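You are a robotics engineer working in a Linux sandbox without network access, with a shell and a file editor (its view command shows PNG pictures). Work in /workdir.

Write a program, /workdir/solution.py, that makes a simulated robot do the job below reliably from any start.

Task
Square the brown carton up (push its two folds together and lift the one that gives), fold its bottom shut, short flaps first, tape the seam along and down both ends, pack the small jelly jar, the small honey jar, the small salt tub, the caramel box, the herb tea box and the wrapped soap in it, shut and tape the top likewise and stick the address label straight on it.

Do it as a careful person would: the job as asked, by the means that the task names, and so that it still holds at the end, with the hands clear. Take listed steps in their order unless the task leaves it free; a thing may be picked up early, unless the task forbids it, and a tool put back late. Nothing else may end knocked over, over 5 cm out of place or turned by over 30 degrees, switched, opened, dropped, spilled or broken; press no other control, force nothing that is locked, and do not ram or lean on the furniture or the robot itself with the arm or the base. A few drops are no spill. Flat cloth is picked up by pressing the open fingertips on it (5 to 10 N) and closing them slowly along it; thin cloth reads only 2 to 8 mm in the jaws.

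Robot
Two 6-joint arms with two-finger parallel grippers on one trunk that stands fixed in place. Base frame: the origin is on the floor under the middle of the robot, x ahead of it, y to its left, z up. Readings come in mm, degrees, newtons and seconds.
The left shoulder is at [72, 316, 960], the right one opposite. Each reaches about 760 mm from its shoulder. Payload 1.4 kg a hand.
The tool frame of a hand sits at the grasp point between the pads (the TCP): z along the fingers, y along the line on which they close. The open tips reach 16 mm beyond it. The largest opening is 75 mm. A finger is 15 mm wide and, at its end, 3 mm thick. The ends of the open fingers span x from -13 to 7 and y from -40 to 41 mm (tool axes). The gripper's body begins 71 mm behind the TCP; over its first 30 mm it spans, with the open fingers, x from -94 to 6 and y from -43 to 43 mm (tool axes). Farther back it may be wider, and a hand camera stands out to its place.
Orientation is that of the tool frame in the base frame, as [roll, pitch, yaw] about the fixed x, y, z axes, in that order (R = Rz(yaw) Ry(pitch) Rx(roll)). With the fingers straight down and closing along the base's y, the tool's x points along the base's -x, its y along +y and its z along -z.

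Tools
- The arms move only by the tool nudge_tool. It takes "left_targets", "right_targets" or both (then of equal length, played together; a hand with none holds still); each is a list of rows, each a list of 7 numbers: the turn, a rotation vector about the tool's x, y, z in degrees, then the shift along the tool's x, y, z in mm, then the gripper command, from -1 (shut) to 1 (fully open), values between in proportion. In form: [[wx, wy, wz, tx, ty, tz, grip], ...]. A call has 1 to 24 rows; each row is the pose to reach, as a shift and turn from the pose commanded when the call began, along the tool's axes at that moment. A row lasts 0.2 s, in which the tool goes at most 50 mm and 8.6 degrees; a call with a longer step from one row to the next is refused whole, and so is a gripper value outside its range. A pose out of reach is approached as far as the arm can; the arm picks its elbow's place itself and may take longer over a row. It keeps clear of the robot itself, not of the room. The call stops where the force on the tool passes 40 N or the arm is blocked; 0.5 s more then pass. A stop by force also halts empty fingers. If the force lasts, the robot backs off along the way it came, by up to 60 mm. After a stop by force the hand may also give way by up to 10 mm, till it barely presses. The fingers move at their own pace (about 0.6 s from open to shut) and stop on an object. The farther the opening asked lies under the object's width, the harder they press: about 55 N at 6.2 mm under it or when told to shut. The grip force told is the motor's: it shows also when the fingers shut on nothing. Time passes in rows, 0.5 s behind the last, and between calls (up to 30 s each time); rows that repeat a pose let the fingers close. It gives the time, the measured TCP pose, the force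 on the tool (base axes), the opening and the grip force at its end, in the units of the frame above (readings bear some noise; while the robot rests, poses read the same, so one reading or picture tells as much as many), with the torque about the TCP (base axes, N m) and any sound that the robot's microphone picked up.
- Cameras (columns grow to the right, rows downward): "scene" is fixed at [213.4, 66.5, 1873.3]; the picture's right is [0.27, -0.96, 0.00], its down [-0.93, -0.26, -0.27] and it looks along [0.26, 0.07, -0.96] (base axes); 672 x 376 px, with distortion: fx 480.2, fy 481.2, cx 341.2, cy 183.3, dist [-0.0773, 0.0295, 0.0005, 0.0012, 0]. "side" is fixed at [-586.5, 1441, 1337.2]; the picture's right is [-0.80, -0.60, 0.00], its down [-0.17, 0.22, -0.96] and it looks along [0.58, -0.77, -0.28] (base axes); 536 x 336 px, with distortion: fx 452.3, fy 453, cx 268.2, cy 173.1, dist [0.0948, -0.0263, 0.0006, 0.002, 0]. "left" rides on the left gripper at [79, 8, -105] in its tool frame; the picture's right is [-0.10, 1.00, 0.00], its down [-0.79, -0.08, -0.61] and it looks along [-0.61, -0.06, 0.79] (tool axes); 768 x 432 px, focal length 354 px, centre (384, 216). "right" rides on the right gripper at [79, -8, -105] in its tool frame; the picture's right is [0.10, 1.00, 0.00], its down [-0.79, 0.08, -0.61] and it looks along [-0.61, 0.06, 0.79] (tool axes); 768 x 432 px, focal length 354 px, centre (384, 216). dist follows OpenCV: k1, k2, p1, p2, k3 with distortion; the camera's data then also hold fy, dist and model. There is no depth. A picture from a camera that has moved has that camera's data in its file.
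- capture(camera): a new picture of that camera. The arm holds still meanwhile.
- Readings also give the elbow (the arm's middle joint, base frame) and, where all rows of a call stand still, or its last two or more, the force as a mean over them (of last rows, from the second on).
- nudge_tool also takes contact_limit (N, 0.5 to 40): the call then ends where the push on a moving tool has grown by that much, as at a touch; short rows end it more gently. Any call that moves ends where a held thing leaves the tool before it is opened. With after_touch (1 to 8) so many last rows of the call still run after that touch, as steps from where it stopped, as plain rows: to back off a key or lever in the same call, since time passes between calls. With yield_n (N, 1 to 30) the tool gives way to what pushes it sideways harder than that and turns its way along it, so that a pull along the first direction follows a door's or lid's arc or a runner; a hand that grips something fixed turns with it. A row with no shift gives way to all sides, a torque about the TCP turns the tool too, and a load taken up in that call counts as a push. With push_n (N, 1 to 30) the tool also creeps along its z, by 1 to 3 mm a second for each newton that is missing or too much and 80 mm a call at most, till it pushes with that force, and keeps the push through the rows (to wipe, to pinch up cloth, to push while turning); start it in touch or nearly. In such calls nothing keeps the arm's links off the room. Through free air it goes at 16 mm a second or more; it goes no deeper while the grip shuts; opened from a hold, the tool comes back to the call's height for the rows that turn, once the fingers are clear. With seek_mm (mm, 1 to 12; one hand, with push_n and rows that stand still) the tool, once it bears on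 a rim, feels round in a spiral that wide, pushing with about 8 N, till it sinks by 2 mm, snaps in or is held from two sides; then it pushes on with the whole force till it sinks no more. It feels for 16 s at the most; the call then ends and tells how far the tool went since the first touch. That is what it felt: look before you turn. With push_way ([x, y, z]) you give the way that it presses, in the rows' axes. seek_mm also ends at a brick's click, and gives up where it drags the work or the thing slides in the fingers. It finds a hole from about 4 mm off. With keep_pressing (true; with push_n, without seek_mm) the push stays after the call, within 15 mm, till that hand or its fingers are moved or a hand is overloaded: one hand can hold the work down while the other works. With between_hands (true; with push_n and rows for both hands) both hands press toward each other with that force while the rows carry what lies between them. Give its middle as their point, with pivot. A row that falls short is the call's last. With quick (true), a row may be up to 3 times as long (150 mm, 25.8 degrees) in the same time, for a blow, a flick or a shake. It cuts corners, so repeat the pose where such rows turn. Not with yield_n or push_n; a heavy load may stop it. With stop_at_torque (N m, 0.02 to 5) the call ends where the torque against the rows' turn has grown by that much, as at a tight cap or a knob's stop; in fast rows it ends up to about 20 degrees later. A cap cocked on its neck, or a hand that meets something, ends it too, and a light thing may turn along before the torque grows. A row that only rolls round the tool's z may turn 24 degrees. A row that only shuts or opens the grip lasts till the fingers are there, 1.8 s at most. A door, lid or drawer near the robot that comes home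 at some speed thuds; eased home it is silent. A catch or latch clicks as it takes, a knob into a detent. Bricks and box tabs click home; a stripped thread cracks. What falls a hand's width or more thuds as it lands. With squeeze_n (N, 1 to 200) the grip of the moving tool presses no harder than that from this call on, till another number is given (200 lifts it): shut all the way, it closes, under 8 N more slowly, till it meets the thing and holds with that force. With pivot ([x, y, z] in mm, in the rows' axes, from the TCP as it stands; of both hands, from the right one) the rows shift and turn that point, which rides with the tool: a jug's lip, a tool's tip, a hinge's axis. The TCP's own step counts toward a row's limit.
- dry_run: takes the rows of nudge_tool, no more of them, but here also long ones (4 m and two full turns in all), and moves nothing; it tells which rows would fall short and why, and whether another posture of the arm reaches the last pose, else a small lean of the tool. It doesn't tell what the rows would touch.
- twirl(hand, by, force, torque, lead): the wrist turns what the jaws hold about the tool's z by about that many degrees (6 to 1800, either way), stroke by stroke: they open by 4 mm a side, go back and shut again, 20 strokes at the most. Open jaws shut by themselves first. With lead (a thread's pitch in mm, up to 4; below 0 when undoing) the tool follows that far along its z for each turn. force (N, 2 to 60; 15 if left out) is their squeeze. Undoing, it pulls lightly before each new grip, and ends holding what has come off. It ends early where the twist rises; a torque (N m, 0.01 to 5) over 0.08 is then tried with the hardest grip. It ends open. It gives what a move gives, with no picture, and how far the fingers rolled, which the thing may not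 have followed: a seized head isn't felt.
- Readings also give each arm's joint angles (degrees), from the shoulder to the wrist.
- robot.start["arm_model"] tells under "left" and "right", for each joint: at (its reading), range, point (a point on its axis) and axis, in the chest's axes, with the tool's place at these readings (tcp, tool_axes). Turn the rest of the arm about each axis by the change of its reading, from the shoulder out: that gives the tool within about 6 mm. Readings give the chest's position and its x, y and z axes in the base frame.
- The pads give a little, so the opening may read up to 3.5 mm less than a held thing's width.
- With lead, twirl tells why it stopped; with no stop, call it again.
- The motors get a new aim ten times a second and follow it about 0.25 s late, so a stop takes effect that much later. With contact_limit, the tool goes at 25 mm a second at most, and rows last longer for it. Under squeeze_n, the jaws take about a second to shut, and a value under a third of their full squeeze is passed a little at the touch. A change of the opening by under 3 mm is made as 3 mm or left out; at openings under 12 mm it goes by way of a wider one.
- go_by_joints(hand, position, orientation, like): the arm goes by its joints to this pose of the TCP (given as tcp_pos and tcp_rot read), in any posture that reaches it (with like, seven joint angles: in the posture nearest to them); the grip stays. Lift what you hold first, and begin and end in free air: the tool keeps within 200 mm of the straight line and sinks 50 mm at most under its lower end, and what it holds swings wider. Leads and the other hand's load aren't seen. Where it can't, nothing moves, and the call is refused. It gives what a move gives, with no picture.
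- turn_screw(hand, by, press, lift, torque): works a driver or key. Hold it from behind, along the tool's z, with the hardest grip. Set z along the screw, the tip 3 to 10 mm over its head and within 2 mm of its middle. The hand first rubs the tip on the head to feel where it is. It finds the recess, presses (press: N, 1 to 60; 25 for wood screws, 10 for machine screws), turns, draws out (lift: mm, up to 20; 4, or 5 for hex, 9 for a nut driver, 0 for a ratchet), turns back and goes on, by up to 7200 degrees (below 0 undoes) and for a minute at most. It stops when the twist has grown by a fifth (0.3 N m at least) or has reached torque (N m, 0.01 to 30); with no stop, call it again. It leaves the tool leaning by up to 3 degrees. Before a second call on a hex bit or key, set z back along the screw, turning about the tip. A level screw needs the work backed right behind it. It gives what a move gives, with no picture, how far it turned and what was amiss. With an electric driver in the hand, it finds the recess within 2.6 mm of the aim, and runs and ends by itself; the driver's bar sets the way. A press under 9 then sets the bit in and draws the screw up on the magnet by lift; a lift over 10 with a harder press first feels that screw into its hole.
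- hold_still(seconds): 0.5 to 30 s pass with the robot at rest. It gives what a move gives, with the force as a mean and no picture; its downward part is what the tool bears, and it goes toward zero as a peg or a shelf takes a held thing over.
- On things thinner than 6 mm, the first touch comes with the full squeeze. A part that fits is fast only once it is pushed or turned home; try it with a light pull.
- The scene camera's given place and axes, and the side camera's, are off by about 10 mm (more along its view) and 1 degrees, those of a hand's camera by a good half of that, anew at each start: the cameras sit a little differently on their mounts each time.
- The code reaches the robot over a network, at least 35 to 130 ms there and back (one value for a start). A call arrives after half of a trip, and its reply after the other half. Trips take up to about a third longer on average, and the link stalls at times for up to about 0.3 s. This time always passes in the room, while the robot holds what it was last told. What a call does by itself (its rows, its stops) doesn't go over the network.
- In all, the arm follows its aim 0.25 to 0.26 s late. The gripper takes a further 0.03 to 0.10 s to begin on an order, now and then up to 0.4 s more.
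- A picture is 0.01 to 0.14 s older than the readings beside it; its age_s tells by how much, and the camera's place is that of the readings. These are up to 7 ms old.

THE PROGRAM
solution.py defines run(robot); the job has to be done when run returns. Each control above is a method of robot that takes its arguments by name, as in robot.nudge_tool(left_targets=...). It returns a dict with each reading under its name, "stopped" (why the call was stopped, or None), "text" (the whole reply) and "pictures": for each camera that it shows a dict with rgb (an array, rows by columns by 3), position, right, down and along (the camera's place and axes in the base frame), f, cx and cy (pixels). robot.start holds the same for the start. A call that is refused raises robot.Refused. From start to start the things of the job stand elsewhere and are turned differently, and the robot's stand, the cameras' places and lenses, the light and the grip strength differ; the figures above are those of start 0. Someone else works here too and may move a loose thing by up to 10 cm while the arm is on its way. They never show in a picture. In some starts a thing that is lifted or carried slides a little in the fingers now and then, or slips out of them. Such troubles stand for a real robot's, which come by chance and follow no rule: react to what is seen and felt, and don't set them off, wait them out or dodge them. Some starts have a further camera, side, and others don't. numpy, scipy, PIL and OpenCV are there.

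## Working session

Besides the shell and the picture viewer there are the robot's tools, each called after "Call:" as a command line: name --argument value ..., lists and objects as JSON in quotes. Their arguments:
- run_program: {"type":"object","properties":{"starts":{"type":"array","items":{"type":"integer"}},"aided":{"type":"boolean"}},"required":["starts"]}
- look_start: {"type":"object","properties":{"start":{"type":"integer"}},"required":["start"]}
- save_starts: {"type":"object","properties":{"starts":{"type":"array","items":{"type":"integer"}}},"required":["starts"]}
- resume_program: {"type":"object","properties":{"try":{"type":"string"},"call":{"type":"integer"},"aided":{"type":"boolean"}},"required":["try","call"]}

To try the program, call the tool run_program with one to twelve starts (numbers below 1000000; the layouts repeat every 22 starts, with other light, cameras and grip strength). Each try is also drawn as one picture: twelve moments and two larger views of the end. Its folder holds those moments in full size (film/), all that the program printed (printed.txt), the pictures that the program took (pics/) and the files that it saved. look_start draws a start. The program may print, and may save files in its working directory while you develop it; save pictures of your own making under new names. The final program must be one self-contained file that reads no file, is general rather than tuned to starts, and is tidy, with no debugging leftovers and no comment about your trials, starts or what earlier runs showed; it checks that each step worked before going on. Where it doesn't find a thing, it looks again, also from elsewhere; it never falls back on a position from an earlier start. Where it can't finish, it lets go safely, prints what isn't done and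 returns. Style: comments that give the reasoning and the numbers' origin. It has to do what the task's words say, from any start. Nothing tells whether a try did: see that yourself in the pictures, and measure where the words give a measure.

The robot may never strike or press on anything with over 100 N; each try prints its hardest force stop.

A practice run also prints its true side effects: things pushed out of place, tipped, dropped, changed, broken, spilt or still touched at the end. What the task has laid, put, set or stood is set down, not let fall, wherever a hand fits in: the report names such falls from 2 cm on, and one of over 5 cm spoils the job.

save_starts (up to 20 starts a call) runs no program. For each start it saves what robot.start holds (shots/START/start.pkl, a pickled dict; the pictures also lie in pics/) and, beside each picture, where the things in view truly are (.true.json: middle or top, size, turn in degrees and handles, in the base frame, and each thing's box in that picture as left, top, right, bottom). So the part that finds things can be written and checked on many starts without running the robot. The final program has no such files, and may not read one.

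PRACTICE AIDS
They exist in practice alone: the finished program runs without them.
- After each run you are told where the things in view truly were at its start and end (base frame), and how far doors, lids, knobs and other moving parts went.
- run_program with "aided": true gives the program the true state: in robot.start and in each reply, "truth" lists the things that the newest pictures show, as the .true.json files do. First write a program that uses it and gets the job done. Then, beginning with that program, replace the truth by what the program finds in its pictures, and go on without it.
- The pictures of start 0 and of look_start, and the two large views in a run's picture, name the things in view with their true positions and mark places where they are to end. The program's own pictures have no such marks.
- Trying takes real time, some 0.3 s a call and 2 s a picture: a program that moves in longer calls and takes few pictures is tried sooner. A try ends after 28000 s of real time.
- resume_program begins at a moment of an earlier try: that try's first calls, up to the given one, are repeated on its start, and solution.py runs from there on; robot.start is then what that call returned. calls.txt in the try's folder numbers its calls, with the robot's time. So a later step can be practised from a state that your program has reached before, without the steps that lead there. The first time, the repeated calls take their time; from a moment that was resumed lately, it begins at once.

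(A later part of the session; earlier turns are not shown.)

```bash
cd /workdir; cat src/i_tape.py src/j_turn.py src/k_pack.py src/l_label.py
```

```text
# =====================================================================================
# Taping. The gun's axes: u from the handle to the roller, v toward the blade, w up as it lies.
# =====================================================================================
# The hand takes the handle from above with its camera toward the roller, leaning 20 degrees to clear the roll.
GUN_GRIP, GUN_GRIP_AT = frame(V(sind(20), 0, -cosd(20)), -Y), V(45, 0, -6)
ROLLER = V(235, -33, 0)
ROLLER_IN_HAND = (ROLLER - GUN_GRIP_AT) @ GUN_GRIP


def gun_axes(a, angle):
    """The gun upright, to be drawn along -a, with its handle `angle` over the level."""
    u, v = a * cosd(angle) - Z * sind(angle), a * sind(angle) + Z * cosd(angle)
    return np.c_[u, v, np.cross(u, v)]


def gun_hand(carton, along, over, angle):
    """The hand's pose with the roller's middle so far along the seam and so high over the top."""
    a = toward(carton.x[2])
    R = gun_axes(a, angle) @ GUN_GRIP
    return carton.top + a * along + Z * over - R @ ROLLER_IN_HAND, R


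def gun_grip(x, grip=(GUN_GRIP_AT, GUN_GRIP)):
    """The hand's pose on the gun as it lies at x."""
    return local(x, grip[0] + Z * Gun.AXIS), rot(Z, x[2]) @ grip[1]


def seize_gun(bot, grip):
    R, gun = bot.right, bot.gun
    for _ in range(4):
        p, A = gun_grip(gun.x, grip)
        bot.go(R, p + Z * 90, R.reaching(A, p + Z * 90), 1)
        if follow(bot, gun, None, R) > 20:
            continue
        p, A = gun_grip(gun.x, grip)
        if R.reach(p, A)[1] < -3:
            return False
        bot.play({R: R.plan([(p + Z * 35, A), (p + Z * 12,), (p,)], step=20)})
        if R.pose()[0][2] < p[2] + 8:
            bot.play({R: R.plan([(None, None, -1)], rows=6)}, squeeze_n=200)
            if 18 < R.gap < 28:
                balls = V(*[(u, 0, 0, 15) for u in (-50, -25, 0, 25, 50)], *[(*V(133, 25, 0) + c, 28) for c in ring(30, 0, 6)],
                          (235, -33, -16, 14), (235, -33, 16, 14), (195, -15, 0, 26), (90, -20, -24, 18), (140, -28, -24, 14))
                R.held = np.c_[(balls[:, :3] - grip[0]) @ grip[1], balls[:, 3]]
                R.load = 4.3, (V(105, 10, 0) - grip[0]) @ grip[1]
                bot.move(R, p + Z * 45, step=15)
                if R.gap > 18:
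                    bot.things.remove(gun)
                    return True
                R.load = R.held = None
        bot.play({R: R.plan([(None, None, 1), (p + Z * 45,)])})
    raise Failed('the tape gun could not be picked up')


def lay_gun(bot, x, grip):
    R, (p, A) = bot.right, gun_grip(x, grip)
    if norm(R.aim[0] - p) > 150:
        bot.go(R, p + Z * 100, R.reaching(A, p + Z * 100))
    bot.play({R: R.plan([(p + Z * 40, A), (p + Z * 15,), (p + Z * 2,)], step=20)})
    R.load = R.held = None
    bot.move(R, p, rows=2)
    bot.move(R, grip=1)
    bot.play({R: R.plan([(p + Z * 40,), (p + Z * 90, R.reaching(A, p + Z * 90))], step=25)})
    bot.gun.x = x
    bot.things.append(bot.gun)


def rate_gun(bot, xs, grip):
    """The merit of these places of the gun for a grip: the hand's room and reach."""
    ps, As = (V(*part) for part in zip(*[gun_grip(x, grip) for x in xs]))
    return bot.rate(bot.right, ps[:, None] + V(0 * Z, 45 * Z), As[:, None], 75, bot.obstacles(bot.gun), room=10)


def shift_gun(bot, goal):
    """Moves the gun with the camera toward the handle's end. That grip is of no use for taping, but reaches farther."""
    grips = [(V(u, 0, -6), frame(V(sind(lean), 0, -cosd(lean)), Y)) for u in (42, 20, 0) for lean in (20, 30, 40)]
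    for _ in range(3):
        grip = max(grips, key=lambda g: rate_gun(bot, (bot.gun.x, goal), g).min() + 0.1 * g[0][0])
        clear_for(bot, bot.right, [gun_grip(x, grip) for x in (bot.gun.x, goal)])
        if seize_gun(bot, grip):
            return lay_gun(bot, goal, grip)
    raise Failed('the tape gun is out of reach')


def handy_place(bot):
    """The place nearest to the gun's own where the taping grip reaches it. The wrist's roll is what limits it."""
    xs = bot.gun.x + grid(np.arange(-140, 21, 10), np.arange(-60, 61, 15), np.arange(0, 46, 5))
    rim_points = V(*[local(x, np.r_[grid((-55, 0, 55), (-12, 12), [30]), ring(55, 30) + V(133, 22, 0), [(245, -45, 30)]]) for x in xs])
    room = np.minimum(distance(rim_points, bot.obstacles(bot.gun)).min(1), distance(rim_points, work_zone(bot)[2:]).min(1) - 10)
    merit = np.minimum(rate_gun(bot, xs, (GUN_GRIP_AT, GUN_GRIP)), 17) * 3 + np.minimum(room, 15) \
        - 0.05 * norm((xs - bot.gun.x) * V(1, 1, 3))
    return xs[merit.argmax()]


def take_gun(bot):
    R, gun = bot.right, bot.gun
    for _ in range(3):
        if min(R.reach(p + Z * rise, A)[1] for p, A in [gun_grip(gun.x)] for rise in (0, 45)) < 2:
            bot.gun_home = gun.x.copy() if bot.gun_home is None else bot.gun_home
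            shift_gun(bot, handy_place(bot))
        if seize_gun(bot, (GUN_GRIP_AT, GUN_GRIP)):
            return lift(bot, R, height=60)
    raise Failed('the tape gun is out of reach')


def put_gun(bot):
    lay_gun(bot, bot.gun.x, (GUN_GRIP_AT, GUN_GRIP))


def beside_gun(bot, spots, Rs, gap, force, strokes):
    """Of all these places for the left fingertips and tool axes, the pair that leaves the gun most room.

    strokes: the gun's poses with their pushes. The controller minds the arms as commanded, that is, bent by their pushes.
    """
    L, R = bot.arms
    a = toward(bot.carton.x[2])
    qs = [R.reach(*gun_hand(bot.carton, *pose))[0] for pose, _ in strokes]
    bent = [arm_balls(1, q + R.deflection(q, (a * push[0] + Z * push[1], ROLLER_IN_HAND)), 24) for q, (_, push) in zip(qs, strokes)]
    spots, Rs = np.repeat(spots, len(Rs), 0), np.tile(Rs, (len(spots), 1, 1))
    merit = bot.rate(L, (spots - Rs @ TIP)[:, None] + V(0 * Z, 40 * Z), Rs[:, None], gap, bot.obstacles(bot.carton),
                     other=[np.concatenate(part) for part in zip(*map(R.balls, qs))])
    merit += -20 * Rs[:, 2, 2] - 6 * np.arange(len(spots)) / len(spots)

    def apart(i):
        q = L.reach(spots[i] - Rs[i] @ TIP, Rs[i])[0]
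        middles, radii = arm_balls(-1, q + L.deflection(q, (-force * Z, TIP)), gap)
        return min((norm(middles[:, None] - m) - radii[:, None] - r).min() for m, r in bent)

    best = max(merit.argsort()[-60:], key=lambda i: merit[i] + min(apart(i), 45))
    LOG('beside', merit[best], apart(best), spots[best], Rs[best][:, 2])
    return spots[best], Rs[best]


def hold_shut(bot):
    """The left fingertips press one long flap each down, near the near end, and come together as the flaps sink."""
    L, carton = bot.left, bot.carton
    az = carton.x[2]
    Rs = V(*[frame(toward(az + skew) * sind(lean) - Z * cosd(lean), toward(az + skew + 90))
             for skew in (0, -15, 15, -30) for lean in (20, 30, 40, 50)])
    spot, A = beside_gun(bot, carton.top - toward(az) * V([60], [75]), Rs, 50, 20,
                         (((END - 16, 12, 80), (0, -11)), ((45, 12, 85), (0, -11))))
    bot.go(L, spot + Z * 70, A, 1, point=TIP)
    bot.play({L: L.plan([(spot + Z * height, None, opening(gap), -Z * force) for height, gap, force in
                         ((40, 75, 2), (28, 72, 7), (18, 65, 10), (10, 55, 13), (3, 48, 16), (0, 44, 20))], TIP, rows=2)})
    carton.expect(left=90, right=90, far=90, near=90)
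    if L.at(TIP)[2] > spot[2] + 10:
        raise Failed('the long flaps do not lie flat')


def roller(bot):
    """Where the roller's middle is: along the seam, to its left, and over the top."""
    return (bot.right.at(ROLLER_IN_HAND) - bot.carton.top) @ rot(Z, bot.carton.x[2])


def swing(bot, *poses):
    """Takes the roller through free air by way of these poses: along the seam, over the top, the handle's angle."""
    L, R = bot.arms
    plans = {R: R.plan([(p + A @ ROLLER_IN_HAND, A, None, 0 * X) for pose in poses for p, A in [gun_hand(bot.carton, *pose)]],
                       ROLLER_IN_HAND, step=15)}
    bot.play({**plans, L: L.plan([(None, None, None, Z * L.pushing[2])], TIP, rows=2)})


def guide(bot, pose, push):
    """Takes the roller to a pose with a push (along the seam, up). Tells its error."""
    L, R, a = bot.left, bot.right, toward(bot.carton.x[2])
    p, A = gun_hand(bot.carton, *pose)

    def answer(force):  # the left hand takes most of the level push, which would tip the carton
        return L.plan([(None, None, None, Z * L.pushing[2] - 0.7 * force * LEVEL)], TIP, rows=2)

    bot.creep(R, [(p + A @ ROLLER_IN_HAND, A, None, a * push[0] + Z * push[1])], ROLLER_IN_HAND,
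              answer if L.pushing[2] < -5 else None, most=20, rows=2, rolling=norm(push) > 2, slack=4)
    return roller(bot) - V(pose[0], 0, pose[1])


def roll(bot, path, push, cut=0):
    """Lands the roller on a face, presses it along a path of poses and lifts it off. Tells how much deeper the face lay.

    On so soft an arm one newton throws the roller 15 mm, so it touches before it pushes, and rounds no edge while it does.
    With `cut`, the handle is tilted on by so much at the end, which sets the blade on the tape.
    """
    path, inward, bot.heard = V(*path), np.r_[unit(V(*push)), 0], ''
    poses = [pose for old, new in zip(path, path[1:]) for pose in
             np.linspace(old, new, 2 + int(norm((new - old) * V(1, 1, 2)) / 21))[1:]]
    poses += [path[-1] + Z * cut * share for share in (0.5, 1) if cut]
    for strength in (1, 1.1, 1.25):
        for depth, force in ((-8, 0), (4, 0.3), (4, 0.3), (0, 0.3 * norm(V(*push))), (0, 0.6 * norm(V(*push)))):
            guide(bot, path[0] + inward * depth, inward * force)
        for pose in [path[0]] + poses:
            error = guide(bot, pose, V(*push) * strength)
            if norm(error) > 24:
                break
        swing(bot, pose, pose - inward * 10)
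        if norm(error) <= 24 and 'rip' in bot.heard:
            return error[::2] @ inward[:2]
        swing(bot, pose - inward * 25, path[0] - inward * 25)
    raise Failed('the tape did not take')


def brace(bot):
    """The left hand presses on the top, clear of the gun, so that the carton stands the push on its near wall."""
    L, carton = bot.left, bot.carton
    _, a, n, _ = carton.placed(carton.x)
    Rs = V(*[leaning(tilt, carton.x[2] + az, carton.x[2] + camera) for tilt in (20, 30, 40) for az in (-80, -60, -40, -20, 0)
             for camera in range(90, 271, 30)])
    spot, A = beside_gun(bot, carton.top + grid((0, 10), (20, 0, 40), [0]) @ V(n, a, Z), Rs, 0, 18,
                         (((-END, -16, 38), (0, 0)), ((-END, -16, 38), (10, 0)), ((-END, DOWN, 60), (0, 0))))
    bot.go(L, spot + Z * 35, A, -1, point=TIP)
    bot.play({L: L.plan([(spot, None, None, -2 * Z), (None, None, None, -18 * Z)], TIP, rows=3)})


END = LONG / 2 + CARD + 12  # the roller's middle when it bears on an end wall
DOWN = -58  # the tape is to go 50 mm down each end


def tape(bot):
    """Draws one strip up the far wall, along the seam and down the near wall, and cuts it there.

    Tape comes off the roll, with a rip, only where the roller presses: with 14 N on the springy flaps, 8 N on a wall.
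    """
    L, R, carton = bot.left, bot.right, bot.carton
    hold_shut(bot)
    st(bot)
    bot.go(R, *gun_hand(carton, END + 20, 25, 65))
    swing(bot, (END + 18, -30, 80), (END + 18, DOWN, 96))
    deeper = roll(bot, ((END, DOWN, 96), (END, -6, 90)), (-8, 0))
    carton.x[:2] -= toward(carton.x[2])[:2] * np.clip(deeper, -8, 8)
    gt(bot)
    swing(bot, (END + 8, 18, 86), (END - 12, 24, 84))
    roll(bot, ((99, 12, 82), (60, 12, 82)), (0, -11))
    gt(bot)
    lift(bot, L, height=50)
    rest(bot, L)
    roll(bot, ((62, 12, 78), (0, 12, 65), (-50, 12, 52), (-100, 12, 45)), (0, -15))
    gt(bot)


def tape_near(bot):
    L = bot.left
    swing(bot, (-END + 4, 23, 42), (-END - 12, 14, 40), (-END - 12, -16, 38))
    brace(bot)
    gt(bot)
    roll(bot, ((-END, -16, 38), (-END, DOWN, 38)), (9, 0), cut=22)
    gt(bot)
    swing(bot, (-END - 28, DOWN + 10, 52))
    lift(bot, L, height=50)
    rest(bot, L)
# =====================================================================================
# Turning the carton over. On its flaps it offers nothing to grip, so it is pinched by its long walls
# and rolled onto its far end. The fingers' backs are slippery: the right hand bears it with the edge
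# of a pad, and the left fingertip only backs that up. On end, it is taken by a flap.
# =====================================================================================
PAD = V(-3, -37.5, 16)  # the end of the right hand's outer pad
SQUEEZE = 6.0  # from about 9 N on, the soft arms twist aside
# The pinch, 30 mm from the top and the near end, as the carton rolls over the flaps' edge: how far along the
# seam from the carton's middle, how high, and how far the right hand leans back. It turns with the carton at first.
ROLL = ((-80, 149, 58), (-78, 175, 54), (-72, 205, 45), (-62, 231, 30), (-45, 250, 12), (-10, 245, 10), (25, 232, 10),
        (55, 215, 10), (75, 200, 10), (88, 187, 10))


def backing_axes(bot):
    """The left tool's axes against the seam. It leans well into its wall and stays beside what the carton sweeps."""
    x, turn = bot.carton.x, rot(Z, bot.carton.x[2])
    Rs = V(*[rot(z, spin) @ frame(z, Y) for tilt in (45, 55, 65) for az in range(-90, -39, 10) for spin in range(0, 360, 20)
             for z in [toward(az) * sind(tilt) - Z * cosd(tilt)]])
    spots = local(x, [(along, HALF + off, height) for along, height, _ in ROLL[::3] for off in (0, 25)])
    swept = block(local(x, 150 * Z), (250, HALF, 200), turn)
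    merit = bot.rate(bot.left, spots - (turn @ Rs @ TIP)[:, None], (turn @ Rs)[:, None], 0, fixtures(bot) + [swept], 12, other=((), ()))
    return Rs[(merit - 20 * Rs[:, 1, 2]).argmax()]


def tip_over(bot):
    L, R, carton = bot.left, bot.right, bot.carton
    backing = backing_axes(bot)

    def ways(along, height, lean, off=0, force=0):
        turn = rot(Z, carton.x[2])
        # The pad bites while it is within about 40 degrees of the wall. The other finger stays behind the end wall.
        bearing = frame(Y * sind(40) + (X * sind(lean) - Z * cosd(lean)) * cosd(40), Y)
        # Pushing a little higher, the left finger keeps its side from sagging.
        return {L: (local(carton.x, (along, HALF + off, height + 6)), turn @ backing, -1, -force * turn[:, 1]),
                R: (local(carton.x, (along, -HALF - off, height)), turn @ bearing, 1, force * turn[:, 1])}

    def pinch(*step):
        bot.play({arm: arm.plan([way], point, rows=3) for (arm, way), point in zip(ways(*step).items(), (TIP, PAD))})
        tt(bot, step)

    for _ in range(4):
        for (arm, way), point in zip(ways(*ROLL[0], 30).items(), (TIP, PAD)):
            bot.go(arm, *way[:3], point=point)
        if follow(bot, carton, None, L, R) < 15:
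            break
    for off, force in ((10, 0), (-1, 0), (0, 2), (0, SQUEEZE)):
        pinch(*ROLL[0], off, force)
    if abs(norm(L.at(TIP) - R.at(PAD)) - 2 * HALF) > 16:
        raise Failed('the carton is not between the fingers')
    for step in ROLL[1:]:
        pinch(*step, 0, SQUEEZE)
    along, height, lean = ROLL[-1]
    for step in ((height, lean, 0, 2), (height + 3, lean, 0), (height + 20, lean + 10, 25)):
        pinch(along, *step)
    bot.things[0] = bot.carton = Carton((*local(carton.x, X * (along - 22))[:2], carton.x[2], 90, 0, 0, 0, 0), 'on end')
    watch(bot, L, R)
    follow(bot, bot.carton, None, L, R)


def set_upright(bot):
    stand(bot, bot.right, bot.places['packing'], 'upright')
    let_go(bot, bot.right)
    watch(bot, *bot.arms)
    follow(bot, bot.carton, None, *bot.arms)
# =====================================================================================
# Packing. The hand has to go 12 cm down between the standing flaps. Each arm fills the row along its own
# long wall, with its camera outside that flap. The ends of a row are reached by setting the item down
# tilted: let go, it settles outward. The low soap needs the whole hand inside.
# =====================================================================================
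FLOOR = 8.0  # the top of the shut flaps
# Each item's place along the seam and left of it, and the camera's heading against the seam.
CELLS = {'jelly jar': (76, 42, 90), 'honey jar': (-72, 42, 90), 'salt tub': (2, 46, 90),
         'caramel box': (-72, -42, -90), 'herb tea box': (70, -42, -90), 'soap': (0, -30, 180)}


def climb(x, steps, merit):
    """Improves x by these steps, one or two at a time, for as long as merit(rows of x) grows."""
    moves = np.r_[np.zeros((1, len(x))), np.diag(steps), -np.diag(steps)]
    moves = np.unique((moves[:, None] + moves).reshape(-1, len(x)), axis=0)
    best = -np.inf
    while (merits := merit(x + moves)).max() > best + 0.01:
        x, best = x + moves[merits.argmax()], merits.max()
    return x, best


def lining(bot):
    """What the hand may meet in the carton."""
    walls, flaps, _ = bot.carton.panels(bot.carton.x)
    return walls + flaps + [block(local(bot.carton.x, (a, n, FLOOR + size[2] / 2)), size / 2, rot(Z, bot.carton.x[2]))
                            for a, n, size in bot.packed]


def stowing(bot, arm, item, lean, width):
    """The best way to stand the item near its cell: its merit, the place, and the pinch and tool axes at release."""
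    carton, blocks, cell = bot.carton, lining(bot), V(*CELLS[item.name])

    def poses(x):  # x: place (2), the camera's heading, the tilt of the item's top (2), the height of release
        tilt = np.c_[x[:, 3:5], 0 * x[:, 0]] @ rot(Z, carton.x[2]).T + 1e-6 * X
        T, edge = rv(np.cross(Z, tilt)), unit(tilt) * width / 2
        foot = local(carton.x, np.c_[x[:, :2], FLOOR + abs(x[:, 5])])
        pinch = foot + edge + np.einsum('kij,kj->ki', T, Z * (item.size[2] - DEPTH) - edge)
        return foot, pinch, T @ rv(Z * (carton.x[2] + x[:, 2:3] + 180)) @ tool(lean)

    def merit(x):
        foot, pinch, Rs = poses(x)
        hand = bot.rate(arm, (pinch - Rs @ PINCH)[:, None], Rs[:, None], width + 8, blocks, 8, False, ((), ()), 2)
        tilt = norm(x[:, 3:5])
        return hand + 2 * np.minimum(distance(foot + Z * 20, blocks) - item.size[0] / 2, 4) - 0.25 * norm(x[:, :2] - cell[:2]) \
            - abs(x[:, 2] - cell[2]) * (0.02 if item.round else 0.2) - 0.1 * tilt - 2 * np.maximum(tilt - 22, 0) \
            - 0.3 * abs(x[:, 5]) - 3 * np.maximum(abs(x[:, 5]) - 12, 0)

    starts = [np.r_[cell, -cell[0] / 4, across, 4] for across in (-10, 0, 10)]
    x, best = max((climb(x, (2, 2, 5, 2, 2, 2), merit) for x in starts), key=lambda found: found[1])
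    DEV['x'] = x
    return (best, x[:2], *(part[0] for part in poses(x[None])[1:]))


def way_out(bot, arm, item, pinch, R, gap):
    """Poses from the release up to where the item clears the flaps. The hand leans as its reach requires."""
    ways, blocks = [(pinch, R), (pinch - R[:, 2] * 20, R)], lining(bot)
    shifts, turns = grid((-7, 0, 7), (-7, 0, 7), [22]), grid((-5, 0, 5), (-5, 0, 5), [0])
    shifts, turns = np.repeat(shifts, 9, 0), np.tile(turns, (9, 1))
    while ways[-1][0][2] < bot.carton.top[2] + FLAP + item.size[2]:
        ps, Rs = ways[-1][0] + shifts, rv(turns) @ ways[-1][1]
        merit = bot.rate(arm, (ps - Rs @ PINCH)[:, None], Rs[:, None], gap, blocks, 15, False, ((), ()))
        i = (merit - 0.1 * norm(shifts * LEVEL) - 0.1 * norm(turns)).argmax()
        ways.append((ps[i], Rs[i]))
    return ways


def stow(bot, item):
    arm, carton, rated = hand_for(bot, item), bot.carton, {}

    def merit(R):
        key = round(np.degrees(np.arcsin(-R[2, 0]))), round(width_in(item, R))
        if key not in rated:
            rated[key] = stowing(bot, arm, item, *key)[0]
        return rated[key]

    def merits():
        Rs = grips(item)
        Rs = Rs[abs(Rs[:, 2, 0]) < sind(25)]
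        return Rs, rate_grips(bot, arm, item, Rs, item.p), V(*map(merit, Rs))

    def choose():
        Rs, taking, placing = merits()
        return Rs[(taking + placing).argmax()]

    def way_in():
        R = item.grasp[0]
        width = width_in(item, R)
        m, place, pinch, R = stowing(bot, arm, item, np.degrees(np.arcsin(-R[2, 0])), width)
        LOG('   stow', item.name, round(m), DEV['x'])
        return place, way_out(bot, arm, item, pinch, R, width + 8)[::-1]

    if merits()[1].max() < 22:  # the steep hand doesn't get at it where it stands
        set_aside(bot, item, packing_zone(bot))
    take(bot, arm, item, choose)
    width = width_in(item, item.grasp[0])
    hover(bot, carton, lambda: {arm: way_in()[1][0]}, None, PINCH, [bot.other(arm)])
    place, ways = way_in()
    if arm.gap > width - 8:
        bot.play({arm: arm.plan(ways, PINCH, step=16)})
    short = arm.at(PINCH)[2] - ways[-1][0][2]
    LOG('   short', round(short), 'gap', arm.gap)
    arm.load = arm.held = None
    bot.play({arm: arm.plan([(None, None, opening(width + 9))])}, squeeze_n=200)
    bot.play({arm: arm.plan(ways[-2::-1], PINCH, step=25)})
    bot.packed.append((*place, item.size))
    it(bot)


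def packing_zone(bot):
    return [block(local(bot.carton.x, 0 * X), (150, 130, 99), rot(Z, bot.carton.x[2]))]


def pack(bot):
    bot.packed = []
    for name in CELLS:
        item = next(item for item in bot.items if item.name == name)
        while (first := easiest(bot, [item])) is not item:
            set_aside(bot, first, packing_zone(bot) + [block(item.p, (70, 70, 99))])
        watch(bot, bot.other(hand_for(bot, item)))
        stow(bot, item)
    watch(bot, *bot.arms)
# =====================================================================================
# The label. It is taken by the end that overhangs its feeder, and laid along one long flap as the instructions show.
# =====================================================================================
FREE = 99.0  # its length beyond the fingertips
SAG = 13.0  # how much steeper than the fingers it hangs
SPOT = V(0, 33, 0)  # its middle on the carton's top


def label_axes(az, lean, side):
    return frame(toward(az) * cosd(lean) - Z * sind(lean), side * Z)


def take_label(bot):
    L, label = bot.left, bot.label

    def way(lean, side):
        p, d = local(label.x, (57 - FREE, 0, Label.HEIGHT)), toward(label.x[2])
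        return V(p - d * 28 + Z * 8, p - d * 18, p, p + d * 15 + Z * 60, p + d * 15 + Z * 110), label_axes(label.x[2], lean, side)

    def merit(choice):
        ps, R = way(*choice)
        return bot.rate(L, (ps - R @ TIP)[None], R, 36, bot.obstacles(label))[0] - 0.3 * choice[0]

    choice = max(((lean, side) for lean in DEV.get('leans', range(15, 46, 5)) for side in (1, -1)), key=merit)
    hover(bot, label, lambda: {L: (way(*choice)[0][0], way(*choice)[1])}, opening(36), TIP)
    ps, R = way(*choice)
    bot.play({L: L.plan([(p, R) for p in ps[1:3]], TIP, step=10)})
    lt(bot, 'left')
    bot.play({L: L.plan([(None, None, -1)])}, squeeze_n=200)
    lt(bot, 'left')
    bot.play({L: L.plan([(p,) for p in ps[3:]], TIP, step=12)})
    lt(bot, 'left')
    L.held = V(*[(*(TIP + V(x, 0, z)), 22) for x in (-20, 20) for z in (20, 50, 80)])
    bot.things.remove(label)
    return choice[1]


def on_top(carton, along, left=0, up=0):
    return carton.top + rot(Z, carton.x[2]) @ (SPOT + V(along, left, up))


def lay_label(bot, side):
    """The far end touches first. From then on the fingers come down round it, so that the label neither drags nor buckles."""
    L, R, carton = bot.left, bot.right, bot.carton

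    def tip(slope):
        return on_top(carton, 57 - FREE * cosd(slope), up=3 + FREE * sind(slope))

    def thumb():
        return leaning(30, carton.x[2] + 120, carton.x[2] - 60)

    hover(bot, carton, lambda: {L: (tip(30 + SAG) + Z * 25, label_axes(carton.x[2], 30, side))}, None, TIP, [R])
    lt(bot, 'scene', 'right')
    for slope in (30 + SAG, 35, 26, 17, 9, 2):
        bot.move(L, tip(slope), label_axes(carton.x[2], 30, side), point=TIP, rows=2)
        lt(bot, 'right')
    L.held = None
    bot.go(R, on_top(carton, 40, up=35), R.reaching(thumb(), on_top(carton, 40, up=35), point=TIP), -1, point=TIP)
    bot.play({R: R.plan([(on_top(carton, 40), None, None, -2 * Z), (None, None, None, -8 * Z)], TIP, rows=3)})
    lt(bot, 'scene', 'left')
    bot.move(L, tip(2) + Z * 6, grip=opening(14), point=TIP, rows=3)
    lt(bot, 'scene', 'left')
    bot.move(L, tip(2) + Z * 8 - toward(carton.x[2]) * 45, point=TIP, step=8)
    lt(bot, 'scene', 'left')
    lift(bot, L, R, height=50)
    watch(bot, L, R)
    lt(bot, 'scene', 'left', 'right')
```

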